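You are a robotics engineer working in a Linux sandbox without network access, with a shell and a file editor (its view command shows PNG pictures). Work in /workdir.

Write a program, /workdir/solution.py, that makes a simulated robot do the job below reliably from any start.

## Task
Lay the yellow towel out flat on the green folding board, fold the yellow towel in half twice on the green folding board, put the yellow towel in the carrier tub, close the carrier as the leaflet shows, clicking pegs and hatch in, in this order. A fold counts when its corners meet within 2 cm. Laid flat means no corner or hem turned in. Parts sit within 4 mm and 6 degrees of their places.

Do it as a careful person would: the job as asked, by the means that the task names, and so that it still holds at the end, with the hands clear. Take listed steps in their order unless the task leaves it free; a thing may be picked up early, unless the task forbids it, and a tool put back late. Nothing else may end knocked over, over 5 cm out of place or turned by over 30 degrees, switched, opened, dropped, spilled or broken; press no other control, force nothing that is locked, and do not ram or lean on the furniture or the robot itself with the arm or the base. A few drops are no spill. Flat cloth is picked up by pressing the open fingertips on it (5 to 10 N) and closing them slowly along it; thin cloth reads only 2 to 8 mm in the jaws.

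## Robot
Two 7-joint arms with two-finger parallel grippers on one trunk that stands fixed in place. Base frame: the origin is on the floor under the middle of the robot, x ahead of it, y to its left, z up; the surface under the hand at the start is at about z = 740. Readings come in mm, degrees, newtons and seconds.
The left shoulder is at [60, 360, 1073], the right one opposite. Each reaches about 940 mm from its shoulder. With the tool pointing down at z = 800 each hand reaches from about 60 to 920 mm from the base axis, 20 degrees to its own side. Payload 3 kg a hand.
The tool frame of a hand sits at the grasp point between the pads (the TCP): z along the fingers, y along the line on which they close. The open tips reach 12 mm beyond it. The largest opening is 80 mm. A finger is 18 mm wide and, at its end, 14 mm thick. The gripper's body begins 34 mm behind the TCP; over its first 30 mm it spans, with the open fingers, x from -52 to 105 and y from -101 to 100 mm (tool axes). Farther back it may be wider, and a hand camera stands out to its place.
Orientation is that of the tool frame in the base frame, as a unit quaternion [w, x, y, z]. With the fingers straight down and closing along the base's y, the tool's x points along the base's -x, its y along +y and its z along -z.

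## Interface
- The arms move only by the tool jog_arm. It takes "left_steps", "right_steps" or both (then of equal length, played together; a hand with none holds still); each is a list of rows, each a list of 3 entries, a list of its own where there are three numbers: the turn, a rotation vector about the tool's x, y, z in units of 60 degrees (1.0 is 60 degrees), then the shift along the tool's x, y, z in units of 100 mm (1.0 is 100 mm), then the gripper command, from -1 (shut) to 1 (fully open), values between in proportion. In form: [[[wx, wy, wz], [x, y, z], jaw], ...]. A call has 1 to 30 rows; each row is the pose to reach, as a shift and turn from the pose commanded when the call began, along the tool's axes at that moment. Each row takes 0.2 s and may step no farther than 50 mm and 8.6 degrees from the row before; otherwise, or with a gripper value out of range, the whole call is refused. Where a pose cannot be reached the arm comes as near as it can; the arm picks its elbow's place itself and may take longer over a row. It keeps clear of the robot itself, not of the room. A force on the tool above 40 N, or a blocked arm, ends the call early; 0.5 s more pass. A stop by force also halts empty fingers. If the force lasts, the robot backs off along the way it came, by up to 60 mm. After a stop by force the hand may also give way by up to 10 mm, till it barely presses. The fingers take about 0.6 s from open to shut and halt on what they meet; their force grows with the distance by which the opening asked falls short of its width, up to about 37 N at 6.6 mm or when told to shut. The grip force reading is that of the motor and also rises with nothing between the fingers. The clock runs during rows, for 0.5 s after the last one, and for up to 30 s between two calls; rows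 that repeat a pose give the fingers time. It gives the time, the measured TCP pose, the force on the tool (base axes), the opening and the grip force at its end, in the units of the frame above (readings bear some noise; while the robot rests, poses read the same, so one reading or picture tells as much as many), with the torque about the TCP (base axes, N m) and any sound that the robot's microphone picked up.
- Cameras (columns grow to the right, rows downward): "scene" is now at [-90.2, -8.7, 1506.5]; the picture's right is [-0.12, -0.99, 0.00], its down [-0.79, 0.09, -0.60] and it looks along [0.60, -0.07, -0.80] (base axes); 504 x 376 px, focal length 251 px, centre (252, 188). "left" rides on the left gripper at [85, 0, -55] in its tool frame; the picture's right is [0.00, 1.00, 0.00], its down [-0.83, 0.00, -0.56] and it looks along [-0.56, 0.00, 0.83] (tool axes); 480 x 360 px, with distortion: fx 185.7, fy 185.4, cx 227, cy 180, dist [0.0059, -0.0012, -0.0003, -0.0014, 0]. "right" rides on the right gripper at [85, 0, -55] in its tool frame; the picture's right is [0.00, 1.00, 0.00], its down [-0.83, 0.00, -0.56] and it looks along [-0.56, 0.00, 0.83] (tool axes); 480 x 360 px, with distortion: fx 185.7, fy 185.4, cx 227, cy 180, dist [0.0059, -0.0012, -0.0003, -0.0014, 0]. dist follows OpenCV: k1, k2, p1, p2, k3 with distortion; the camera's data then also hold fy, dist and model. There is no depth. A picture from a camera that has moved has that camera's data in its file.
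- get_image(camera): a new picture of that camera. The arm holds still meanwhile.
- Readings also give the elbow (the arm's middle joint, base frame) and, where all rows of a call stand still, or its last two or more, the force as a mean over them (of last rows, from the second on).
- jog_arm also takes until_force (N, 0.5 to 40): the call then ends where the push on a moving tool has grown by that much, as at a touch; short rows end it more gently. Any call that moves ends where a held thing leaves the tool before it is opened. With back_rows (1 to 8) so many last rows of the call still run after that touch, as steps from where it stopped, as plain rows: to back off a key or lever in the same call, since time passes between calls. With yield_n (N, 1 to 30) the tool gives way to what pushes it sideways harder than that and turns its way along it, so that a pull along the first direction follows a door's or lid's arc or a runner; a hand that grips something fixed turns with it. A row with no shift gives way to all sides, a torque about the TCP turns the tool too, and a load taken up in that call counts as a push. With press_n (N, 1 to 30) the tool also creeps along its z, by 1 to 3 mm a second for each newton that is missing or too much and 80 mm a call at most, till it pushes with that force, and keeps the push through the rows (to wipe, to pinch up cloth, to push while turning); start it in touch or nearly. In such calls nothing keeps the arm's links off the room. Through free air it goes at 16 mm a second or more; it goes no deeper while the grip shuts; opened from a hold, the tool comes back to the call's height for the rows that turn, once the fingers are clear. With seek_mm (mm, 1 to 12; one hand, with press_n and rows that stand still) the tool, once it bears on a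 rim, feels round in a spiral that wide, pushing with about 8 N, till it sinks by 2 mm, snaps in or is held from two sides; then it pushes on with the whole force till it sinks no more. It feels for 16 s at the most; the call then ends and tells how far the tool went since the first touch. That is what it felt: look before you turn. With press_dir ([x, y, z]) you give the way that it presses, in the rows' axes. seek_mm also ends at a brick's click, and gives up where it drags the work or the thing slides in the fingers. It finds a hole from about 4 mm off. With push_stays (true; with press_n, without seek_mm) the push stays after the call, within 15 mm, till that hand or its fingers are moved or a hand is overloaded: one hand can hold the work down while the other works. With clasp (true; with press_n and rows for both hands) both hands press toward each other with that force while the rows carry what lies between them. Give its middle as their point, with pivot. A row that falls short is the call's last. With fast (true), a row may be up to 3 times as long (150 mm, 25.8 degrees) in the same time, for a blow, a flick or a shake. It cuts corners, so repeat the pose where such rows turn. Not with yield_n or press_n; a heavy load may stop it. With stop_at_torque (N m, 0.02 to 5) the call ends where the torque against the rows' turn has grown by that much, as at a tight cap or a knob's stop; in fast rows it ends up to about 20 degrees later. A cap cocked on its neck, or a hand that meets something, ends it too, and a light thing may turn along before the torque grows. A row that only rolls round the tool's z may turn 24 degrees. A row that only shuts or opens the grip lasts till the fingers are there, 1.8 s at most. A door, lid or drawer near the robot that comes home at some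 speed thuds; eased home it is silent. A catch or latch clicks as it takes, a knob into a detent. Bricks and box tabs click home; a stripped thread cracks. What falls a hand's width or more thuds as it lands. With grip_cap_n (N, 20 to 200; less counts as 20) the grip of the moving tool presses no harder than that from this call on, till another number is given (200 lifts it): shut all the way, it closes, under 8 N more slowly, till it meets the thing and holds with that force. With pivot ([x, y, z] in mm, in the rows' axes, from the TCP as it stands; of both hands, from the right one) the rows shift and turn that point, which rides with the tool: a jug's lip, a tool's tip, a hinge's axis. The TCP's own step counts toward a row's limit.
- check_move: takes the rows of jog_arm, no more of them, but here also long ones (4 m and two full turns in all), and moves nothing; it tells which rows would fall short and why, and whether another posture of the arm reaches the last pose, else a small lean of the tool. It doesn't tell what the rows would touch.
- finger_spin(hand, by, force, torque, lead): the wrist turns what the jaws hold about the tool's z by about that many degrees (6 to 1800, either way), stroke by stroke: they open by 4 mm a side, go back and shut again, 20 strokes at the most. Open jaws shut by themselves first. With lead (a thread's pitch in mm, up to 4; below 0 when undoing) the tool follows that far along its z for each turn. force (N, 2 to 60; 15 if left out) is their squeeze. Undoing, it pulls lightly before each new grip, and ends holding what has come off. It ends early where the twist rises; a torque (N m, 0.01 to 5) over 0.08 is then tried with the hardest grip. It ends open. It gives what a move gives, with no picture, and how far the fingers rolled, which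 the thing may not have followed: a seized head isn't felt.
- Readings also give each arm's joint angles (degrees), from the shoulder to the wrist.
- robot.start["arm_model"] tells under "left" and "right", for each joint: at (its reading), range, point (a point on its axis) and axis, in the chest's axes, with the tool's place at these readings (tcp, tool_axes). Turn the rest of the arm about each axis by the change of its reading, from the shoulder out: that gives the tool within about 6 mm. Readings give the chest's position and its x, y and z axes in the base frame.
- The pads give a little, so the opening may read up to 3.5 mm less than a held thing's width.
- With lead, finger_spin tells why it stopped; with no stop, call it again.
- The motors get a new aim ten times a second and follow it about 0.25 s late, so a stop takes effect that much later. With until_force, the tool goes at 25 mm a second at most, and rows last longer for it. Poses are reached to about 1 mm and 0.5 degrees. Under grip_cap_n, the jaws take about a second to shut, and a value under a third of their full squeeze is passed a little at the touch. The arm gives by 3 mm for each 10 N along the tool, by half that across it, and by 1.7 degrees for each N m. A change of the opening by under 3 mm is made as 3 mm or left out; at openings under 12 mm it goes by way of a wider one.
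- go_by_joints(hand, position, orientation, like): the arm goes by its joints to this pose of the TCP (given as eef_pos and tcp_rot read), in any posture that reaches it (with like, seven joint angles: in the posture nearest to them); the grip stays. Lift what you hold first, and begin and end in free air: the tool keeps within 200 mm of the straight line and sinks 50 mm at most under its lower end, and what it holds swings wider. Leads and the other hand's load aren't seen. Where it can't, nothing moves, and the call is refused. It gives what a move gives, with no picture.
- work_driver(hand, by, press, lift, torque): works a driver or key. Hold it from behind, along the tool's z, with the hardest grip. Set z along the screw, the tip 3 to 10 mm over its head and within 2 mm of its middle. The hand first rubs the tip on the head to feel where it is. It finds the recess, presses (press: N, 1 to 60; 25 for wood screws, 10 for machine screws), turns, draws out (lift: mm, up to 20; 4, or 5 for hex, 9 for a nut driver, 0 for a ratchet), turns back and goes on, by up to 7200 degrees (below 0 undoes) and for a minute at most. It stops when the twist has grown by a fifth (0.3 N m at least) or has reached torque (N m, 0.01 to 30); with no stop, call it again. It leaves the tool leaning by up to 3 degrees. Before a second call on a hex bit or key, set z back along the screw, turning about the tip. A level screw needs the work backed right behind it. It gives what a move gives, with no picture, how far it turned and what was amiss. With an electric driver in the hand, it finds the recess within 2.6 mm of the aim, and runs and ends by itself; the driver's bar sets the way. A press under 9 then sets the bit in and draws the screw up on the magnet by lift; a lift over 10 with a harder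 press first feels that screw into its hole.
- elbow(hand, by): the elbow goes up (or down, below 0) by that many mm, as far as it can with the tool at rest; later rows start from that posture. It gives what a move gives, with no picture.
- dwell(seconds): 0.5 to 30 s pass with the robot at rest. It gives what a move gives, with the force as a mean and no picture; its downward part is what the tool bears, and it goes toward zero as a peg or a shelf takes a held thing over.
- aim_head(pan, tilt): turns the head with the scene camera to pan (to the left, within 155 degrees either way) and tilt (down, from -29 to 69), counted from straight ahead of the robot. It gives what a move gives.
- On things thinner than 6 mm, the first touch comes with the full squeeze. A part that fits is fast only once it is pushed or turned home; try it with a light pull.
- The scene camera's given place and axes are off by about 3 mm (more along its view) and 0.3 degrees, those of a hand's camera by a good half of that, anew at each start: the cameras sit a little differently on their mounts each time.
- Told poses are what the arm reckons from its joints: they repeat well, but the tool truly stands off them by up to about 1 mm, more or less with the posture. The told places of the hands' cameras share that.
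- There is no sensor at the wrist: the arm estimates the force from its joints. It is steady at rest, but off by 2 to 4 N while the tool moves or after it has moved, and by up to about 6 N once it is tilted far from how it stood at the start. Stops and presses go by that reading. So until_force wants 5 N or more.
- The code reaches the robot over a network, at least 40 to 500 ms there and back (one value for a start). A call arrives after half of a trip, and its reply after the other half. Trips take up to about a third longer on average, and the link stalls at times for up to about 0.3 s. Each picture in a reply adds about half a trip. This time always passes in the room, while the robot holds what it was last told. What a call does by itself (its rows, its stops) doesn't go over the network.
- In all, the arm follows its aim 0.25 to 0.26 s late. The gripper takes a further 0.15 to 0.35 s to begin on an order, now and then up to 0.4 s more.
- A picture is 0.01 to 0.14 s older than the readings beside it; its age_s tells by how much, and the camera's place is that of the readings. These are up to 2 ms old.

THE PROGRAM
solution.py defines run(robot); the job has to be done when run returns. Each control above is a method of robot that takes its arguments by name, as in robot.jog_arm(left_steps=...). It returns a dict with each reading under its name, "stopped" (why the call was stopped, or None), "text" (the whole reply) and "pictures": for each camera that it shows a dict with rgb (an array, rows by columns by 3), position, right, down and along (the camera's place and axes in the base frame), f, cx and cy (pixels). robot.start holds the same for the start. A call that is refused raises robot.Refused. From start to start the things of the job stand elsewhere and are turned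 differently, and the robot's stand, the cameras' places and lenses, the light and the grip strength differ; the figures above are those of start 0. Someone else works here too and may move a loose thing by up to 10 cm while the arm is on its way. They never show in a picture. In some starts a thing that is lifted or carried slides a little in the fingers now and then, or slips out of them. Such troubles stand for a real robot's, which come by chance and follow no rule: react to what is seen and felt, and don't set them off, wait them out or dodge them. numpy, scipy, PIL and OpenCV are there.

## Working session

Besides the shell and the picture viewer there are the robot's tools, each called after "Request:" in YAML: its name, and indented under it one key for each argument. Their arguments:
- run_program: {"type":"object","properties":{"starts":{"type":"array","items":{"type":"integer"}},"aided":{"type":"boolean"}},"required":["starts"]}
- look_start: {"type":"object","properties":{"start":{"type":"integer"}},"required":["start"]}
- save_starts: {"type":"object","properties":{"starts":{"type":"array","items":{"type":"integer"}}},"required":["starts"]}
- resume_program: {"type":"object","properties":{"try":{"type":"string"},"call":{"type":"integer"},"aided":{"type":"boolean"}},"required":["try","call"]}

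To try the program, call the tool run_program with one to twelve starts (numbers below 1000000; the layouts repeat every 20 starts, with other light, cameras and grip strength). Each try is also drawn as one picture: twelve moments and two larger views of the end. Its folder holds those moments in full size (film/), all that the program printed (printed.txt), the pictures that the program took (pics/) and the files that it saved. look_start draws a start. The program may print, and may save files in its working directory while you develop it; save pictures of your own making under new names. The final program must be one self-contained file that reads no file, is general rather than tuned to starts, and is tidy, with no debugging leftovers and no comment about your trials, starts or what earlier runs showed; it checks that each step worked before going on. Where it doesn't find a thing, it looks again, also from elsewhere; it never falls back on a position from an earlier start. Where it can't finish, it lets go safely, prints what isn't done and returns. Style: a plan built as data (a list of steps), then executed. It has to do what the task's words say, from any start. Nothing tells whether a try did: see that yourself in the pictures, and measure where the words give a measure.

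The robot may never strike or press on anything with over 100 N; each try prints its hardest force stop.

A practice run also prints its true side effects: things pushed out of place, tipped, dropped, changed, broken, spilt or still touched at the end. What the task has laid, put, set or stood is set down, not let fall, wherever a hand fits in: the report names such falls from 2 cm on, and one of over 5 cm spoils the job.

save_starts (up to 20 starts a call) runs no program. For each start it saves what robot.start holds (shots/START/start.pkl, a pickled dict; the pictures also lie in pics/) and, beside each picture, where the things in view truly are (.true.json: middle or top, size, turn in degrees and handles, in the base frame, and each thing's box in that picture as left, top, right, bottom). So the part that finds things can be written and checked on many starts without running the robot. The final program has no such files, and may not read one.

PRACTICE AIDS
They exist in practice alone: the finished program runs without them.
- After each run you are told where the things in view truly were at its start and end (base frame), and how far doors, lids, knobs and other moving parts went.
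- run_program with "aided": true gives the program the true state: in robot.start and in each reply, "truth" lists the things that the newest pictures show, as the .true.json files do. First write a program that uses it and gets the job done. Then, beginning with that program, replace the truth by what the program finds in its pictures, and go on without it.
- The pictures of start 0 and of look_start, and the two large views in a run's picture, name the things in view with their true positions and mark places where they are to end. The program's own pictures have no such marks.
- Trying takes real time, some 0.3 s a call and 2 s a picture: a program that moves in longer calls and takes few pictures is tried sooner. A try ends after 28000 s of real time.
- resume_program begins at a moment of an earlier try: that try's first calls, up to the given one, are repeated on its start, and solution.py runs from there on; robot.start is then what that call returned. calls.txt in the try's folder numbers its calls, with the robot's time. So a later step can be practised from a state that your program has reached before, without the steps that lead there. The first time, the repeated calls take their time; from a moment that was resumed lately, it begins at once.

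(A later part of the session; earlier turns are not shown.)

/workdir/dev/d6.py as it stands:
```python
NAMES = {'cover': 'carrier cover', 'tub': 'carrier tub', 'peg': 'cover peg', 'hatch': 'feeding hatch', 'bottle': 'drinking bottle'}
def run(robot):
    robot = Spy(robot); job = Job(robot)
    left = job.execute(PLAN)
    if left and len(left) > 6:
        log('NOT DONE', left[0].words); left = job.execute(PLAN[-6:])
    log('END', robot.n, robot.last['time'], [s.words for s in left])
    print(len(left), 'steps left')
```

```bash
cd /workdir; cat runs/035_start40/log.txt | cut -c1-260 | tail -60; cat dev/d7.py
```

```text
[274.2,529.5,907.1] [-88.,-8.2,34.1,155.1,-149.9,-27.9,-79.7] [2.6]
#2 go_by_joints REFUSED it found no way there; nothing moved
NO far from cover
#3 t416 go_ l [541.3,248.6,1040.5] F [-2,2,3] op 18.9 g 44 J [29,-16,-14,150,74,17,30]  
OK leg 0 of 2 [ 541.  249. 1041.] [ 0.52 -0.48 -0.7 ]
#4 go_by_joints REFUSED it found no way there; nothing moved
NO leg 1 of 2 [294. 329. 907.] [ 0.2   0.01 -0.98]
#5 t418 go_ l [520.,300.,1059.7] F [0,1,0] op 18.9 g 44 J [11,-14,-3,136,-1,58,8]  
OK back
#6 t420 go_ l [541.4,226.6,1060.9] F [0,0,2] op 18.9 g 45 J [21,-15,-10,143,36,37,19]  
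OK leg 0 of 4 [ 541.  227. 1062.] [ 0.24 -0.45 -0.86]
#7 t422 go_ l [541.3,247.6,1040.] F [-1,0,3] op 18.9 g 44 J [30,-16,-15,150,73,16,30]  
OK leg 1 of 4 [ 541.  247. 1040.] [ 0.52 -0.48 -0.71]
#8 t425 go_ l [463.3,305.1,967.7] F [-1,0,2] op 18.9 g 44 J [39,-17,-20,157,109,-4,43]  
OK leg 2 of 4 [463. 306. 969.] [ 0.57 -0.22 -0.79]
#9 t426 go_ l [294.3,329.2,906.7] F [0,0,2] op 18.9 g 44 J [52,-19,-29,164,147,-26,53]  
OK leg 3 of 4 [294. 329. 907.] [ 0.2   0.01 -0.98]
#10 go_by_joints REFUSED it found no way there; nothing moved
NO back
#11 t428 jog l [294.4,329.,906.7] F [0,0,2] op 18.9 g 44 J [52,-19,-29,164,147,-26,53]  
   want [52.,-19.,-30.,164.,147.,-26.,53.] [294.2,329.,906.9]
#12 t430 jog l [294.4,329.,906.7] F [0,0,2] op 18.9 g 44 J [52,-19,-29,164,147,-26,53]  
   want [52.,-19.,-30.,164.,147.,-26.,53.] [294.2,329.2,907.]
#13 t432 jog l [294.4,330.,907.8] F [-2,0,0] op 18.9 g 44 J [52,-19,-28,164,147,-26,53]  
   want [53.,-19.,-30.,164.,146.,-26.,53.] [294.2,329.3,907.]
#14 t434 jog l [294.1,329.1,906.7] F [-2,1,-1] op 18.9 g 44 J [52,-19,-29,164,147,-26,53]  
   want [53.,-19.,-30.,164.,146.,-26.,54.] [294.2,329.4,907.]
#15 t436 jog l [294.1,329.1,906.7] F [-1,0,0] op 18.9 g 44 J [52,-19,-30,164,147,-26,52]  
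   want [53.,-19.,-30.,164.,146.,-26.,54.] [294.2,329.5,907.1]
#16 t438 jog l [294.2,329.6,856.8] F [-1,1,0] op 18.9 g 44 J [46,-7,-21,166,142,-13,63]  
def run(robot):
    robot, H, E, T, P = resumed(robot)
    A = H.arms[LEFT]; H.grip[LEFT] = 0
    J0 = H.angles(LEFT); P0 = H.pose(LEFT)
    def go(pose, J, tag):
        try: H.swing(LEFT, pose, J); log('OK', tag); return True
        except robot.Refused: log('NO', tag); return False
    J = np.array([53., -19, -30, 164, 146, -26, 54]); g = A.forward(J[None])[0][0]
    g2 = shifted(g, [-20, 200, 0]); (J2,), s = A.refine(g2[None], np.array([[-60., -5, 28, 150, -147, -20, -61]]), 30); log(g2[:3, 3], J2, s)
    if go(g2, J2, 'far from cover'): go(P0, J0, 'back')
    for n in (2, 4):
        path = np.linspace(H.angles(LEFT), J, n + 1)[1:]
        for k, (pose, q) in enumerate(zip(A.forward(path)[0], path)):
            if not go(pose, q, f'leg {k} of {n} {pose[:3, 3].round()} {pose[:3, 2].round(2)}'): break
        go(P0, J0, 'back')
    path = np.linspace(H.angles(LEFT), J, 31)[1:]; poses = A.forward(path)[0]
    for k in range(0, 30, 6):
        H.follow({LEFT: [(p, 0) for p in poses[k:k + 6]]}); log('   want', path[k + 5].round(), poses[k + 5][:3, 3])
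    H.through({LEFT: [shifted(g, -50 * Z)]}, step=10)
```

```bash
cd /workdir/dev; wc -l p*.py devtail.py d6.py; cat p0_head.py p1_geometry.py p3_arm.py
```

```text
    73 p0_head.py
    85 p1_geometry.py
   216 p2_camera.py
   129 p3_arm.py
   209 p4_robot.py
   255 p5_find.py
   443 p6_towel.py
   298 p7_parts.py
    86 p8_plan.py
    56 devtail.py
     8 d6.py
  1858 total
"""Fold the towel twice, lay it in the tub and close the carrier as the leaflet shows.

Lengths are in mm, angles in degrees, forces in newtons; poses are 4 x 4 frames.
"""
import collections
import itertools

import cv2
import numpy as np
from scipy.optimize import least_squares, minimize
from scipy.spatial.transform import Rotation

X, Y, Z = np.eye(3)
LEFT, RIGHT = HANDS = ('left', 'right')
SIDE = {LEFT: 1, RIGHT: -1}
OTHER = {LEFT: RIGHT, RIGHT: LEFT}

# The robot.
TIP = 12.0
OPEN = 80.0
CAMERA_AT = np.array([85.0, 0.0, -55.0])
CAMERA_LEAN = 34.2
PAD_MIDDLE = (0.4, 5.0, 1.9)
ELBOW_RANGE = (32.0, 166.0)
JOINT_ROOM = 22.0
OTHER_SHOULDER_ROOM = 275.0
POSTURES = ((0, 15, 0, 120, 0, 50, -45), (45, 25, -55, 120, 25, 50, -45), (-45, 25, 55, 120, -25, 50, -45),
            (-45, 10, 55, 155, 140, -10, -130), (25, 10, -45, 158, -125, -10, 90),
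            (-60, 8, 50, 160, -140, 0, -60), (60, 8, -50, 160, 140, 0, -100))
NO_LOAD = np.empty((0, 4))
CRUISE = 900.0
DETOURS = ((520, 300, 1060, 0), (430, 290, 1000, 0), (450, 650, 1050, 40))

# The large things: each frame lies in the middle of the underside, with x along the table's depth once in place.
TABLE = 740.0
BOARD_TOP = TABLE + 16
PLATE = 73.0
SEAT = 53.0
COVER_LEVELS = (TABLE, BOARD_TOP, TABLE + SEAT)
SHEET = (420.0, 300.0)
SHEET_LEAN = 28.0

# The small parts are turned bodies, as (z, radius); each frame lies in the middle of what the jaws take.
PROFILES = {
    'peg': ((-26.5, 2.5), (-24.5, 4), (-8.5, 4), (-8.5, 10), (8.5, 10)),
    'hatch': ((-19.5, 23), (-11, 23), (-11, 28), (-8, 28), (-8, 10), (8, 10)),
    'bottle': ((-60, 3), (-43, 3), (-43, 13), (-32, 13), (-32, 17), (32, 17)),
}
RADII = {'peg': 10.0, 'hatch': 10.0, 'bottle': 17.0}

# Boxes that hold each thing, by two corners.
SHAPES = {
    'board': [((-150, -205, 0), (150, 205, 16))],
    'tub': [((-128, -98, 0), (128, 98, 62)), ((-159, -16, 38), (159, 16, 53))],
    'cover': [((-128, -98, 0), (128, 98, PLATE)), ((-132, -102, 0), (132, 102, 13)),
              ((-159, -16, 0), (159, 16, 8.5)), ((-7, -35, PLATE), (7, 35, 110))],
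    'leaflet': [((0, -210, -45), (300, 210, 1)), ((140, -210, -90), (300, 210, 0))],
    'peg-block': [((-50, -28, 0), (50, 28, 22))],
    'bottle-block': [((-70, -32, 0), (70, 32, 22)), ((-52, -18, 0), (52, 18, 34))],
    'peg': [((-10, -10, -8.5), (10, 10, 8.5)), ((-4, -4, -26.5), (4, 4, 0))],
    'hatch': [((-26, -26, -19.5), (26, 26, -8)), ((-10, -10, -8), (10, 10, 8))],
    'bottle': [((-17, -17, -43), (17, 17, 32)), ((-4, -4, -60), (4, 4, 0))],
}

# Colours as log(red / green), log(blue / green) under white light.
COLOURS = {'red': (1.0, -0.7), 'blue': (-0.62, 0.33), 'lime': (-0.66, -0.72), 'green': (-0.39, -0.13),
           'wood': (0.2, -0.42), 'yellow': (0.28, -1.2), 'pale': (-0.115, 0.07)}


class Trouble(Exception):
    """A try at a step did not work."""


# ---------------------------------------------------------------- geometry

def unit(vector):
    vector = np.asarray(vector, float)
    return vector / np.linalg.norm(vector, axis=-1, keepdims=True)


def turn(axis, degrees):
    return Rotation.from_rotvec(unit(axis) * np.radians(degrees)).as_matrix()


def heading(vector):
    return np.degrees(np.arctan2(vector[1], vector[0]))


def toward(degrees):
    return np.array([np.cos(np.radians(degrees)), np.sin(np.radians(degrees)), 0.0])


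def wrap(degrees, period=360):
    return (degrees + period / 2) % period - period / 2


def at_height(point, z):
    return np.array([point[0], point[1], z], float)


def span(a, b):
    """Level distance between two points."""
    return float(np.hypot(a[0] - b[0], a[1] - b[1]))


def tool(yaw=0.0, pitch=0.0, roll=0.0):
    """Fingers down with the camera behind them, facing yaw; pitch points them forward."""
    return turn(Z, yaw) @ turn(Y, -pitch) @ turn(X, roll) @ np.diag([-1.0, 1.0, -1.0])


def frame(position, rotation=np.eye(3)):
    pose = np.eye(4)
    pose[:3, :3], pose[:3, 3] = rotation, position
    return pose


def level(x, y, z, yaw):
    return frame([x, y, z], turn(Z, yaw))


def shifted(pose, by):
    return frame(pose[:3, 3] + by, pose[:3, :3])


def backed(pose, distance):
    return shifted(pose, -distance * pose[:3, 2])


def carry(pose, points):
    """Points of a frame, in the frame above it."""
    return np.asarray(points, float) @ pose[:3, :3].T + pose[:3, 3]


def rotation_vectors(matrices):
    """Axis times angle, in radians, for many rotations."""
    axes = (matrices - matrices.transpose(0, 2, 1))[:, [2, 0, 1], [1, 2, 0]]
    sines = np.linalg.norm(axes, axis=1) + 1e-12
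    return axes * (np.arctan2(sines, np.trace(matrices, axis1=1, axis2=2) - 1) / sines)[:, None]


def angle_between(a, b):
    return np.degrees(Rotation.from_matrix(a[:3, :3].T @ b[:3, :3]).magnitude())


def blend(a, b, share):
    swing = Rotation.from_matrix(a[:3, :3].T @ b[:3, :3]).as_rotvec()
    return frame(a[:3, 3] + (b[:3, 3] - a[:3, 3]) * share,
                 a[:3, :3] @ Rotation.from_rotvec(swing * share).as_matrix())


def lattice(*values):
    return np.array(list(itertools.product(*values)), float)


def kind_of(name):
    return name.split()[0]


# ---------------------------------------------------------------- arms and obstacles

class Arm:
    """Kinematics of one arm, for many postures at once."""

    def __init__(self, model, chest):
        self.zero = np.array(model['at'], float)
        self.low, self.high = np.array(model['range'], float).T
        self.low[3], self.high[3] = ELBOW_RANGE
        self.points = carry(chest, model['point'])
        self.axes = unit(model['axis']) @ chest[:3, :3].T
        axes = Rotation.from_matrix(np.array(model['tool_axes'], float).T).as_matrix()
        self.tool = chest @ frame(model['tcp'], axes)

    def forward(self, angles):
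        """Tool poses, and a point and the axis of each joint."""
        moved = np.tile(np.eye(4), (len(angles), 1, 1))
        points, axes = [], []
        for point, axis, angle in zip(self.points, self.axes, np.radians(angles - self.zero).T):
            points.append(moved[:, :3, :3] @ point + moved[:, :3, 3])
            axes.append(moved[:, :3, :3] @ axis)
            skew = np.cross(np.eye(3), axis)
            joint = np.tile(np.eye(4), (len(angles), 1, 1))
            joint[:, :3, :3] += (np.sin(angle)[:, None, None] * skew
                                 + (1 - np.cos(angle))[:, None, None] * (skew @ skew))
            joint[:, :3, 3] = point - joint[:, :3, :3] @ point
            moved = moved @ joint
        return moved @ self.tool, np.stack(points, 1), np.stack(axes, 1)

    def strain(self, angles):
        """How awkward postures are, and the slope of that."""
        under = np.clip(1 - (angles - self.low) / JOINT_ROOM, 0, None)
        over = np.clip(1 - (self.high - angles) / JOINT_ROOM, 0, None)
        twist = np.array([0, 0, 0.4, 0, 0.2, 0, 0]) / 90 ** 2
        cost = (2 * under ** 2 + 2 * over ** 2 + twist * angles ** 2).sum(1)
        return cost, 4 * (over - under) / JOINT_ROOM + 2 * twist * angles

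    def refine(self, poses, angles, rounds=12, free_roll=False):
        """Postures near the given ones that reach the poses, and their strain."""
        low, high = self.low + 1, self.high - 1
        if free_roll:
            low[6], high[6] = -np.inf, np.inf
        for count in range(rounds):
            reached, points, axes = self.forward(angles)
            swing = poses[:, :3, :3] @ reached[:, :3, :3].transpose(0, 2, 1)
            error = np.hstack([(poses[:, :3, 3] - reached[:, :3, 3]) / 200, rotation_vectors(swing)])
            levers = np.cross(axes, reached[:, None, :3, 3] - points) / 200
            jacobian = np.concatenate([levers, axes], 2).transpose(0, 2, 1)
            ease = np.zeros_like(angles)
            if not free_roll and count < rounds - 3:
                ease = np.clip(-2.0 * self.strain(angles)[1], -0.15, 0.15)
            rest = error[..., None] - jacobian @ ease[..., None]
            gram = jacobian @ jacobian.transpose(0, 2, 1) + 0.004 * np.eye(6)
            step = ease + (jacobian.transpose(0, 2, 1) @ np.linalg.solve(gram, rest))[..., 0]
            step /= np.maximum(1, np.abs(step).max(1, keepdims=True) / 0.6)
            angles = np.clip(angles + np.degrees(step), low, high)
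        apart = np.linalg.norm(points[:, 4] - self.points[1] * [1, -1, 1], axis=1) - OTHER_SHOULDER_ROOM
        reaches = (np.linalg.norm(error, axis=1) < 0.004) & (apart > 0)
        return angles, np.where(reaches, self.strain(angles)[0] + np.clip(1 - apart / 25, 0, 1) ** 2, np.inf)

    def postures(self, poses):
        """From each of the usual postures in turn, one that reaches each pose, and its strain."""
        out = poses[:, :3, 3] - self.points[0]
        facing = np.degrees(np.arctan2(out[:, 1], out[:, 0])) * np.sign(self.axes[0, 2])
        seeds = np.concatenate([np.array(seed, float) + np.outer(facing, np.eye(7)[0]) for seed in POSTURES])
        targets = np.concatenate([poses] * len(POSTURES))
        angles, _ = self.refine(targets, seeds, 8, free_roll=True)
        middle = (self.low[6] + self.high[6]) / 2
        angles[:, 6] = middle + wrap(angles[:, 6] - middle)
        return self.refine(targets, angles, 20)

    def solve(self, poses):
        """The easiest posture for each pose, and its strain (infinite out of reach)."""
        return easiest(*self.postures(np.asarray(poses)))

    def links(self, angles):
        """Tool poses, and balls (x, y, z, radius) that hold the forearm and the wrist."""
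        poses, points, _ = self.forward(angles)
        shares = np.linspace(0, 1, 6)[None, :, None]
        centres = points[:, 3, None] * (1 - shares) + points[:, 4, None] * shares
        return poses, np.concatenate([centres, np.full((len(angles), 6, 1), 68.0)], 2)


def easiest(angles, costs):
    """Of the postures found for each pose, the one that costs least."""
    costs = costs.reshape(len(POSTURES), -1)
    return angles.reshape(*costs.shape, 7)[costs.argmin(0), np.arange(costs.shape[1])], costs.min(0)


def hand_balls(opening, margin=0.0):
    """The hand as balls (x, y, z, radius) in the tool frame; the fingertips get no margin."""
    half = opening / 2
    tips = [lattice([-8, 8], side * (half + np.array([1, 13])), [0, 11], [1]) for side in (-1, 1)]
    parts = [lattice([-11, 11], side * (half + np.array([out - 10, out])), [z], [1])
             for side in (-1, 1) for out, z in ((21, -12), (29, -24))]
    parts += [lattice([-14, 14], np.linspace(-92, 92, 15), [-40], [6]),
              lattice([-14, 14], np.linspace(-96, 96, 9), [-56], [8]),
              lattice([-22, 22], np.linspace(-90, 90, 7), [-80, -100], [11]),
              lattice([-49, -31], [-12, 12], [-48, -63, -78], [4]),
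              lattice([0], [0], [-125, -160, -200], [50]),
              lattice([0], [0], [-240], [55])]
    parts += [lattice([x], [-11, 11], [z], [3]) for x, z in ((93, -50), (76, -62), (108, -68), (92, -80), (52, -82))]
    return np.vstack([np.vstack(tips), np.vstack(parts) + [0, 0, 0, margin]])


def box(pose, low, high):
    """An obstacle from two corners in a thing's frame: the way into its axes, and its half sizes."""
    low, high = np.array(low, float), np.array(high, float)
    return np.linalg.inv(pose @ frame((low + high) / 2)), (high - low) / 2


def clearance(balls, boxes):
    """Least distance from each set of balls to the boxes."""
    least = np.full(len(balls), np.inf)
    centres = balls[..., :3].reshape(-1, 3).T
    for inward, half in boxes:
        beyond = np.abs(inward[:3, :3] @ centres + inward[:3, 3:]) - half[:, None]
        distance = np.sqrt((np.maximum(beyond, 0) ** 2).sum(0)) + np.minimum(beyond.max(0), 0)
        least = np.minimum(least, (distance.reshape(balls.shape[:2]) - balls[..., 3]).min(1))
    return least


def posed(balls, poses):
    """Balls of the tool frame in the base frame, for each tool pose."""
    poses = np.asarray(poses)
    centres = balls[:, :3] @ poses[:, :3, :3].transpose(0, 2, 1) + poses[:, None, :3, 3]
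    return np.concatenate([centres, np.broadcast_to(balls[:, 3:], centres.shape[:2] + (1,))], 2)
```

```bash
cd /workdir/dev; cat p4_robot.py p7_parts.py
```

```text
# ---------------------------------------------------------------- moving

class Hands:
    """The two arms, moved in absolute poses and kept clear of the known things."""

    def __init__(self, robot):
        self.robot = robot
        self.reading = robot.start
        chest = frame(self.reading['chest position'], np.array(self.reading['chest axes'], float).T)
        self.arms = {hand: Arm(self.reading['arm_model'][hand], chest) for hand in HANDS}
        self.grip = dict.fromkeys(HANDS, OPEN)
        self.load = dict.fromkeys(HANDS, NO_LOAD)
        self.things = {}
        self.heard = ''

    def pose(self, hand):
        w, x, y, z = self.reading[hand + '_tcp_rot']
        return frame(self.reading[hand + '_eef_pos'], Rotation.from_quat([x, y, z, w]).as_matrix())

    def angles(self, hand):
        return np.array(self.reading[hand + '_joint angles'], float)

    def opening(self, hand):
        return self.reading[hand + '_opening']

    def force(self, hand):
        return np.array(self.reading[hand + '_contact_force'], float)

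    def free(self):
        return [hand for hand in HANDS if not len(self.load[hand])]

    def obstacles(self, without=()):
        boxes = [box(frame([0, 0, TABLE]), (230, -1500, -100), (1500, 1500, 0))]
        for name, pose in self.things.items():
            if name not in without:
                boxes += [box(pose, *corners) for corners in SHAPES[kind_of(name)]]
        return boxes

    def room(self, hand, angles, opening, without=(), load=None, margin=0.0):
        """Least distance of arm, hand and load from the obstacles, for each posture."""
        poses, links = self.arms[hand].links(angles)
        balls = np.vstack([hand_balls(opening, margin), self.load[hand] if load is None else load])
        return clearance(np.concatenate([posed(balls, poses), links], 1), self.obstacles(without))

    def rate(self, hand, courses, opening, without=()):
        """How awkward and how tight each course of poses is for the empty hand, and the posture to begin it in."""
        courses = np.asarray(courses)
        first, costs = self.arms[hand].postures(courses[:, 0])
        usable = np.flatnonzero(np.isfinite(costs))
        angles, room = first[usable], np.inf
        for poses in courses[usable % len(courses)].transpose(1, 0, 2, 3):
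            angles, strain = self.arms[hand].refine(poses, angles)
            costs[usable] = np.maximum(costs[usable], strain)
            room = np.minimum(room, self.room(hand, angles, opening, without, NO_LOAD, 16))
        costs[usable] += np.where(room < -14.5, np.inf, np.clip(-room, 0, None) ** 2 / 100)
        return easiest(first, costs)[::-1]

    def choose(self, hands, courses, opening, prices=0.0):
        """The best of some courses: the hand, the course's number and the posture to begin it in."""
        rated = {hand: self.rate(hand, courses, opening) for hand in hands}
        cost, hand, number = min((cost, hand, number) for hand in hands
                                 for number, cost in enumerate(rated[hand][0] + prices))
        if cost > 1.5: log('CHOOSE', hand, number, cost)
        if not np.isfinite(cost):
            raise Trouble(f'there is no room to work at {courses[0][0][:3, 3].round()}')
        return hand, number, rated[hand][1][number]

    def follow(self, paths, **options):
        """Play rows of (pose, opening) for one or both hands; tells why it stopped, if it did."""
        count = len(next(iter(paths.values())))
        origins = {hand: self.pose(hand) for hand in paths}
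        for first in range(0, count, 30):
            steps = {}
            for hand, path in paths.items():
                rows = path[first:first + 30]
                local = np.linalg.inv(origins[hand]) @ np.array([pose for pose, _ in rows])
                turns = np.degrees(Rotation.from_matrix(local[:, :3, :3]).as_rotvec()) / 60
                steps[hand + '_steps'] = [[spin.tolist(), (pose[:3, 3] / 100).tolist(), 2 * float(opening) / OPEN - 1]
                                          for spin, pose, (_, opening) in zip(turns, local, rows)]
                origins[hand], self.grip[hand] = rows[-1]
            self.reading = self.robot.jog_arm(**steps, **options)
            self.heard += str(self.reading.get('heard') or '')
            if self.reading['stopped']:
                return self.reading['stopped']
        return None

    def through(self, ways, step=40.0, opening=None, hold=0, **options):
        """Go along straight lines through lists of poses, the hands keeping pace."""
        here = {hand: self.pose(hand) for hand in ways}
        paths = {hand: [] for hand in ways}
        for goals in zip(*ways.values()):
            legs = list(zip(ways, goals))
            count = int(max(max(np.linalg.norm(goal[:3, 3] - here[hand][:3, 3]) / step,
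                                angle_between(here[hand], goal) / 8) for hand, goal in legs)) + 1
            for hand, goal in legs:
                grip = self.grip[hand] if opening is None else opening
                paths[hand] += [(blend(here[hand], goal, (row + 1) / count), grip) for row in range(count)]
                here[hand] = goal
        return self.follow({hand: path + path[-1:] * hold for hand, path in paths.items()}, **options)

    def move(self, hand, *poses, within=6.0, **options):
        """Go through the poses; being stopped on the way or falling short is trouble."""
        stopped = self.through({hand: poses}, **options)
        if stopped or np.linalg.norm((self.pose(hand) - poses[-1])[:3, 3]) > within:
            raise Trouble(f"the {hand} hand was {stopped or 'at the end of its reach'}")

    def jaws(self, hands, *openings, **options):
        return self.follow({hand: [(self.pose(hand), opening) for opening in openings] for hand in hands}, **options)

    def swing(self, hand, pose, angles):
        """Go by the joints to a pose in a given posture."""
        x, y, z, w = Rotation.from_matrix(pose[:3, :3]).as_quat()
        self.reading = self.robot.go_by_joints(hand=hand, position=pose[:3, 3].tolist(),
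                                               orientation=[w, x, y, z], like=angles.tolist())
        if self.reading['stopped']:
            raise Trouble(f"the {hand} hand was {self.reading['stopped']}")

    def rises(self, hand, pose, posture):
        """The free poses straight above one, each with its price and its posture."""
        lifts = np.arange(0, max(1100 - pose[2, 3], 1), 17.0)
        poses = np.array([shifted(pose, lift * Z) for lift in lifts])
        postures, strain = self.arms[hand].refine(poses, np.tile(posture, (len(lifts), 1)), 8)
        postures[0], strain[0] = posture, 0
        room = self.room(hand, postures, self.grip[hand])
        fine = np.logical_and.accumulate(room >= min(room[0], 5) - 2) & np.isfinite(strain)
        price = lifts + 4 * np.clip(CRUISE - poses[:, 2, 3], 0, None)
        return list(zip(price[fine], poses[fine], postures[fine]))

    def routes(self, hand, goal, angles):
        """Clear swings to above a goal, the roomy and short ones first: where to leave, where to arrive and how."""
        pairs = sorted(itertools.product(self.rises(hand, self.pose(hand), self.angles(hand))[::2],
                                         self.rises(hand, goal, angles)), key=lambda pair: pair[0][0] + pair[1][0])
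        heights, count = set(), np.arange(24)
        for gain, slack in ((6, 2), (0, 6)):
            for (_, leave, first), (_, arrive, last) in pairs:
                if arrive[2, 3] not in heights:
                    room = self.room(hand, np.linspace(first, last, len(count)), self.grip[hand])
                    need = np.minimum(room[0] + gain * count, room[-1] + gain * count[::-1]) - slack
                    if (room >= np.clip(need, 4, 30)).all():
                        heights.add(arrive[2, 3])
                        yield leave, arrive, last

    def cross(self, hand, goal, angles=None):
        """Go up, across by the joints, and down to a pose; tells whether there was a way."""
        if angles is None:
            (angles,), (strain,) = self.arms[hand].solve([goal])
            if not np.isfinite(strain):
                return False
        for leave, arrive, last in itertools.islice(self.routes(hand, goal, angles), 4):
            if leave[2, 3] > self.pose(hand)[2, 3] + 3:
                self.move(hand, leave, within=40)
            try:
                self.swing(hand, arrive, last)
            except self.robot.Refused:
                log('   refused', arrive[:3, 3], last.round())
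                continue
            if arrive[2, 3] > goal[2, 3] + 1:
                self.move(hand, goal, step=30)
            return True
        return False

    def lift_off(self):
        """Raise the hands that are down among the things."""
        for hand in HANDS:
            if self.pose(hand)[2, 3] < CRUISE:
                self.through({hand: [shifted(self.pose(hand), 30 * Z)]}, step=10)

    def rest_pose(self, hand):
        return frame([160, 960 * SIDE[hand], 1080], tool(80 * SIDE[hand]))

    def park(self, hand):
        if np.linalg.norm(self.pose(hand)[:3, 3] - self.rest_pose(hand)[:3, 3]) > 20:
            self.travel(hand, self.rest_pose(hand), alone=False)

    def travel(self, hand, goal, angles=None, opening=None, alone=True):
        """Go through free air to a pose, if need be by way of a place above the table."""
        if alone:
            self.park(OTHER[hand])
        if opening is not None and abs(opening - self.grip[hand]) > 1:
            self.jaws([hand], opening)
        detours = [frame([x, y * SIDE[hand], z], tool(yaw * SIDE[hand])) for x, y, z, yaw in DETOURS]
        for detour in [None, *detours]:
            if (detour is None or self.cross(hand, detour)) and self.cross(hand, goal, angles):
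                return
        raise Trouble(f'the {hand} hand finds no way to {goal[:3, 3].round()}')

    def viewpoint(self, target, distance, hands=HANDS, slant=0.0, without=(), yaws=range(-180, 180, 30)):
        """The hand, pose and posture that best show the target from that far, near that slant."""
        choices = lattice(yaws, (0, 17, CAMERA_LEAN, 50))
        poses, eyes = [], []
        for facing, lean in choices:
            rotation = tool(facing, lean - CAMERA_LEAN)
            eyes.append(target - distance * tool(facing, lean)[:, 2])
            poses.append(frame(eyes[-1] - rotation @ CAMERA_AT, rotation))
        sight = target + np.linspace(0.25, 1, 12)[None, :, None] * (np.array(eyes) - target)[:, None]
        hidden = clearance(np.dstack([sight, np.full(sight.shape[:2], 15.0)]), self.obstacles(without)[1:]) < 0
        price = np.abs(choices[:, 0]) / 150 + np.abs(choices[:, 1] - slant) / 30 + 5 * hidden
        best = []
        for hand in hands:
            angles, strain = self.arms[hand].solve(poses)
            cost = price + strain + np.where(self.room(hand, angles, OPEN) < 20, np.inf, 0)
            cost += span(self.pose(hand)[:3, 3], target) / 1500
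            best.append((cost.min(), hand, poses[cost.argmin()], angles[cost.argmin()]))
        cost, hand, pose, angles = min(best, key=lambda choice: choice[0])
        if not np.isfinite(cost):
            raise Trouble(f'no hand can look at {np.round(target)}')
        return hand, pose, angles




# ---------------------------------------------------------------- handling the rigid parts

Grip = collections.namedtuple('Grip', 'pose width opening fits price')
Reach = collections.namedtuple('Reach', 'cost pose angles')
Move = collections.namedtuple('Move', 'cost hand grip take put origin goal')
NOWHERE = Reach(np.inf, None, None)

# Each part's place: the thing it goes into, its pose there, and how deep it sinks in.
HOMES = {
    'cover': ('tub', frame([0, 0, SEAT]), 9.0),
    'peg near': ('cover', frame([-146, 0, 17]), 18.0),
    'peg far': ('cover', frame([146, 0, 17]), 18.0),
    'hatch': ('cover', frame([-80, 0, PLATE + 11]), 8.5),
    'bottle': ('cover', frame([85, 0, PLATE + 32]), 11.0),
}
CLICKING = ('peg', 'hatch')


def grips(kind):
    """The ways to hold a part, as the tool in the part's frame; those for tight spots have a price."""
    if kind == 'cover':
        return [Grip(frame([0, 0, 102], tool(yaw, lean)), 14, 40, True, 0)
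                for yaw in (-90, 90) for lean in (0, -15, 15, -30, 30)]
    leans = {'peg': (6, 12, 20, 60, 75, 90, 105, 120, 135), 'hatch': (0, 15, 30),
             'bottle': (0, 20, 40, 55, 65, 75, 90, 105, 120)}[kind]
    width, ways = 2 * RADII[kind], []
    for lean in sorted({sign * lean for lean in leans for sign in (-1, 1)}):
        cosine, sine = abs(np.cos(np.radians(lean))), abs(np.sin(np.radians(lean)))
        end_on = abs(lean) <= 30
        along = 15 if kind == 'bottle' else (TIP * cosine + 9 * sine - 5.5) * end_on
        rise = max(TIP * sine + 9 * cosine + 1.5 - RADII[kind], 0) * (kind != 'hatch')
        shifts = (0, -15, -34) if kind == 'bottle' and abs(lean) > 50 else (0,)
        for shift, more in itertools.product(shifts, (0,) if end_on else (0, 3, 6.5)):
            if rise + more < 7:
                pose = frame([-np.sign(lean) * (rise + more), 0, along + shift], tool(0, lean))
                ways += [Grip(pose, width, width + slack, kind != 'peg' or end_on, more / 6 - shift / 100 + price)
                         for slack, price in ((20, 0), (9, 0.5))]
    for side in (-90, 90):
        if kind == 'bottle':
            ways.append(Grip(frame([17, 0, -5.5], turn(X, side) @ tool(0, -90)), 75, OPEN, False, 3))
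        if kind == 'peg':
            for skew, middle, width, price in ((0, -9, 35, 0.3), (20, -8, 35, 1), (-20, -8, 35, 1), (70, 0, 23, 1), (-70, 0, 23, 1)):
                ways += [Grip(frame([rise, 0, middle], turn(X, side + skew) @ tool(0, -90)), width, width + slack, False,
                              price + more) for rise in (3.5, 6) for slack, more in ((18, 0), (9, 0.5))]
    return ways


def outline_balls(kind):
    """A thing as points all over its boxes."""
    return np.vstack([lattice(*(np.linspace(a, b, int((b - a) / 40) + 2) for a, b in zip(low, high)), [0])
                      for low, high in SHAPES[kind]])


def hover(pose):
    """Where the hand waits and looks before it takes something."""
    return shifted(pose, 65 * Z) if pose[2, 2] < -0.85 else shifted(backed(pose, 42), 28 * Z)


class Parts:
    """Taking, re-gripping and fitting the cover, the pegs, the hatch and the bottle."""

    def __init__(self, hands, eyes):
        self.hands, self.eyes, self.things = hands, eyes, hands.things
        self.held = None
        self.fitted = {}

    def home(self, name):
        base, pose, _ = HOMES[name]
        return self.things[base] @ pose

    def rests(self, name):
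        """Free places where a part can be set down to be gripped anew."""
        kind, board, cover = kind_of(name), self.things['board'], self.things['cover']
        if kind == 'cover':
            places = [board @ level(0, y, 16, yaw) for y in (40, -20) for yaw in range(0, 360, 45)]
        elif kind == 'hatch':
            places = [board @ frame([x, y, 16 + 19.5]) for x, y in ((0, 40), (0, -60))]
        else:
            places = [board @ lying(0, 20, 16 + RADII[kind], yaw) for yaw in range(0, 360, 30)]
        if kind == 'peg':
            places += [cover @ lying(x, side * 79, PLATE + 10, -90 * side) for x in (-37.5, 37.5, 100) for side in (-1, 1)]
        return self.vacant(name, places, ('board', 'cover'))

    def vacant(self, name, places, floors):
        room = clearance(posed(outline_balls(kind_of(name)), places), self.hands.obstacles([name, *floors])[1:])
        return [place for place, free in zip(places, room) if free > 15]

    def reaches(self, name, places, ways):
        """The best way to each grip at each place, by hand, place and grip."""
        hands, best = self.hands, collections.defaultdict(lambda: NOWHERE)
        groups = collections.defaultdict(list)
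        spins = np.array([level(0, 0, 0, spin) for spin in ([0] if name == 'cover' else range(0, 360, 9))])
        for (where, place), (how, grip) in itertools.product(enumerate(places), enumerate(ways)):
            poses = place @ spins[::1 if abs(place[2, 2]) < 0.7 else 2] @ grip.pose
            usable = (np.abs(poses[:, 2, 1]) < (0.32 if where == 0 else 0.17)) & (poses[:, 2, 2] < 0.02)
            groups[grip.opening] += [(where, how, pose) for pose in poses[usable]]
        for opening, group in filter(lambda item: item[1], groups.items()):
            free = clearance(posed(hand_balls(opening, 2), [pose for _, _, pose in group]), hands.obstacles([name]))
            group = [entry for entry, room in zip(group, free) if room > 0.5]
            for hand in HANDS if group else ():
                courses = np.array([[hover(pose), pose] for _, _, pose in group])
                costs, angles = hands.rate(hand, courses, opening, [name])
                costs += 0.3 * (1 + courses[:, 1, 2, 2]) + 2 * np.abs(courses[:, 1, 2, 1])
                for (where, how, pose), cost, posture in zip(group, costs, angles):
                    if cost < best[hand, where, how].cost:
                        best[hand, where, how] = Reach(cost, pose, posture)
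        return best

    def moves(self, name, places):
        """A function that gives the best move of a part between two of the places, by their numbers."""
        ways = grips(kind_of(name))
        takes = self.reaches(name, places[:1], ways)
        costs = [min(takes[hand, 0, how].cost for hand in HANDS) + grip.price for how, grip in enumerate(ways)]
        ways = [grip for how, grip in enumerate(ways) if not grip.price or how in np.argsort(costs)[:8]]
        best = self.reaches(name, places, ways)

        def move(start, end, home=False):
            options = [Move(best[hand, start, how].cost + best[hand, end, how].cost + grip.price, hand, grip,
                            best[hand, start, how], best[hand, end, how], places[start], None if home else places[end])
                       for hand in HANDS for how, grip in enumerate(ways) if grip.fits or not home]
            return min(options, key=lambda option: option.cost)
        return move

    def plan(self, name):
        """The next move of a part: straight home if one grip serves both ends, else to a rest on the way."""
        places = [self.things[name], self.home(name), *self.rests(name)]
        move = self.moves(name, places)
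        direct = move(0, 1, True)
        chains = [(direct.cost, direct)]
        chains += [(move(0, rest).cost + move(rest, 1, True).cost + 1.5, move(0, rest)) for rest in range(2, len(places))]
        cost, first = min(chains, key=lambda chain: chain[0])
        log('PLAN', name, 'direct', direct.cost, 'best', cost, first.hand, first.goal[:3, 3] if first.goal is not None else 'home', *([] if not np.isfinite(cost) else ['take z', (first.take.pose[:3, 2] * 10).round().astype(int), first.take.cost, 'put z', (first.put.pose[:3, 2] * 10).round().astype(int), first.put.cost, 'w', first.grip.width, first.grip.opening]))
        if not np.isfinite(cost):
            raise Trouble(f'there is no way to take the {name} to its place')
        return first

    def put_aside(self, name, away):
        """Lift a thing and set it down a little farther that way."""
        places = self.vacant(name, [shifted(self.things[name], far * away + aside * np.cross(Z, away))
                                    for far, aside in lattice((45, 70), (0, -30, 30))], ())
        move = self.moves(name, [self.things[name], *places])
        best = min((move(0, end + 1) for end in range(len(places))), key=lambda option: option.cost, default=NOWHERE)
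        if not np.isfinite(best.cost):
            raise Trouble(f'there is no room to put the {name} aside')
        self.take(name, best)
        self.set_down(best.put, best.goal)

    def check_hold(self):
        name, move = self.held
        if not move.grip.width - 5 < self.hands.opening(move.hand) < move.grip.width + 3:
            raise Trouble(f'the {name} is not in the jaws as it should be')

    def take(self, name, move):
        """Look at a part once more from above it, then grip and lift it."""
        hands, hand, before = self.hands, move.hand, self.things[name]
        hands.travel(hand, hover(move.take.pose), move.take.angles, OPEN)
        picture = self.eyes.take(hand)
        if not self.eyes.find(picture, name):
            raise Trouble(f'the {name} is no longer where it was')
        goal = self.things[name] @ np.linalg.inv(before) @ move.take.pose
        sight = unit(before[:3, 3] - picture.position)
        if sight[2] > -0.4:
            across = unit(np.cross(sight, Z))
            goal = shifted(move.take.pose, across * (across @ (self.things[name] - before)[:3, 3]))
        log('CORR', name, goal[:3, 3] - move.take.pose[:3, 3], angle_between(goal, move.take.pose), LASTSCORE[0] * 100)
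        if span(goal[:3, 3], move.take.pose[:3, 3]) > 14 or angle_between(goal, move.take.pose) > 14:
            raise Trouble(f'the {name} has moved')
        hands.move(hand, hover(goal), hold=2, opening=move.grip.opening)
        hands.move(hand, blend(hover(goal), goal, 0.6), step=15, until_force=12)
        hands.move(hand, goal, step=5, until_force=10)
        hands.jaws([hand], 0)
        self.held = name, move._replace(take=move.take._replace(pose=goal), origin=self.things[name])
        self.check_hold()
        hands.load[hand] = posed(outline_balls(kind_of(name)), [np.linalg.inv(move.grip.pose)])[0]
        del self.things[name]
        hands.move(hand, shifted(goal, 12 * Z), shifted(goal, 45 * Z), step=8)
        self.check_hold()

    def carry_to(self, reach, height):
        """Bring what is held to that height above a tool pose."""
        hand, above = self.held[1].hand, shifted(reach.pose, height * Z)
        self.hands.travel(hand, above, self.hands.arms[hand].refine(above[None], reach.angles[None])[0][0])

    def let_go(self):
        hands, (_, move) = self.hands, self.held
        pose = hands.pose(move.hand)
        hands.jaws([move.hand], min(hands.opening(move.hand) + 5, OPEN), move.grip.opening)
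        self.held, hands.load[move.hand] = None, NO_LOAD
        hands.through({move.hand: [blend(pose, hover(pose), 0.4), hover(pose)]}, step=12)

    def set_down(self, reach, place):
        name, move = self.held
        self.carry_to(reach, 40)
        if self.hands.opening(move.hand) > 3:
            self.hands.through({move.hand: [shifted(reach.pose, -0.5 * Z)]}, step=3, until_force=7)
            self.things[name] = place
        self.let_go()

    def put_back(self):
        """Set what is still held down where it was taken; if the grip failed or lost it, just open."""
        if self.held:
            move = self.held[1]
            if len(self.hands.load[move.hand]) and self.hands.opening(move.hand) > 3:
                self.hands.through({move.hand: [shifted(self.hands.pose(move.hand), 40 * Z)]}, step=8)
                self.set_down(move.take, move.origin)
            else:
                self.let_go()

    def push(self, hand, goal, force, rows=8, **options):
        """Press straight down; tells how far the hand then still is above a pose."""
        down = (-Z @ self.hands.pose(hand)[:3, :3]).tolist()
        self.hands.jaws([hand], *[0] * rows, press_n=force, press_dir=down, **options)
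        log('PUSH', force, options, (self.hands.pose(hand) - goal)[:3, 3])
        return (self.hands.pose(hand) - goal)[2, 3]

    def sink(self, reach):
        """Lower what is held into its place, feeling for the way if it lands on the rim; tells if it is surely home."""
        hands, (name, move) = self.hands, self.held
        depth, clicks = HOMES[name][2], kind_of(name) in CLICKING
        self.carry_to(reach, depth + 22 + 17 * (name == 'bottle'))
        self.check_hold()
        self.eyes.take(move.hand)
        hands.heard = ''
        hands.through({move.hand: [shifted(reach.pose, -7 * Z)]}, step=2, until_force=7)
        lack = (hands.pose(move.hand) - reach.pose)[2, 3]
        log('LACK', (hands.pose(move.hand) - reach.pose)[:3, 3], hands.force(move.hand), np.array(hands.reading[move.hand + '_wrist_torque']) * 100)
        if depth - 3.5 < lack < depth + 25:
            lack = self.push(move.hand, reach.pose, 12, 2, seek_mm=7)
        if not -5.5 < lack < depth - 3.5 and 'snap' not in hands.heard:
            raise Trouble(f'the {name} does not go in')
        for force in (10, 14, 18):
            if clicks and not ('snap' in hands.heard and lack < 2):
                lack = self.push(move.hand, reach.pose, force)
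        self.things[name], self.fitted[name] = self.home(name), (move.hand, reach)
        self.let_go()
        return 'snap' in hands.heard and lack < 2

    def press_home(self, name):
        """Push on a part's top with the shut fingertips; tells how far it then stands proud."""
        hands, (hand, reach) = self.hands, self.fitted[name]
        pose = backed(frame(carry(self.home(name), PROFILES[kind_of(name)][-1][0] * Z), reach.pose[:3, :3]), TIP)
        pose = shifted(pose, 9 * abs(pose[2, 0]) * Z)
        if span(hands.pose(hand)[:3, 3], pose[:3, 3]) > 30:
            hands.travel(hand, hover(reach.pose), reach.angles)
        hands.move(hand, shifted(pose, 30 * Z), opening=0, hold=4)
        hands.through({hand: [shifted(pose, -2 * Z)]}, step=3, until_force=7)
        for force in (14, 22, 30):
            lack = self.push(hand, pose, force)
            if lack < 1.5 and (force > 20 or 'snap' in hands.heard):
                break
        hands.through({hand: [shifted(pose, 45 * Z)]}, step=12)
        return lack

    def check_place(self, name):
        """See that a part lies where it belongs; if it seems not to, the thing that takes it may have shifted."""
        pose = self.eyes.look(name)
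        for again in (False, True):
            if again:
                self.eyes.look(HOMES[name][0])
            home = self.home(name)
            log('CHECK', name, (pose - home)[:3, 3], LASTSCORE[0] * 100, self.hands.heard)
            turned = angle_between(pose, home) if name == 'cover' else np.degrees(np.arccos(pose[2, 2].clip(-1, 1)))
            if np.linalg.norm((pose - home)[:3, 3]) < 4 and turned < 6:
                return
        raise Trouble(f'the {name} is not in its place')

    def insert(self, name):
        """Bring a part into its place, by way of rests where it has to be gripped anew; tells if it is surely home."""
        for _ in range(4):
            self.eyes.look(name)
            move = self.plan(name)
            if move.goal is None:
                self.eyes.look(HOMES[name][0], [move.hand])
                move = self.plan(name)
            self.take(name, move)
            if move.goal is None:
                return self.sink(move.put)
            self.set_down(move.put, move.goal)
        raise Trouble(f'the {name} never came to lie so that it could be fitted')

    def place(self, name):
        self.insert(name)
        self.check_place(name)

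    def click_in(self, name):
        """A part that has clicked is never pulled out again, only pressed; so are the others if one came loose."""
        if name in self.fitted or not self.insert(name):
            lack = self.press_home(name)
            if lack > (3.5 if 'snap' in self.hands.heard else 1.2):
                if 'snap' not in self.hands.heard:
                    del self.fitted[name]
                raise Trouble(f'the {name} does not click in')
        if 'pop' in self.hands.heard:
            for other in self.fitted:
                if kind_of(other) in CLICKING and self.press_home(other) > 3.5:
                    raise Trouble(f'the {other} has come loose')
```

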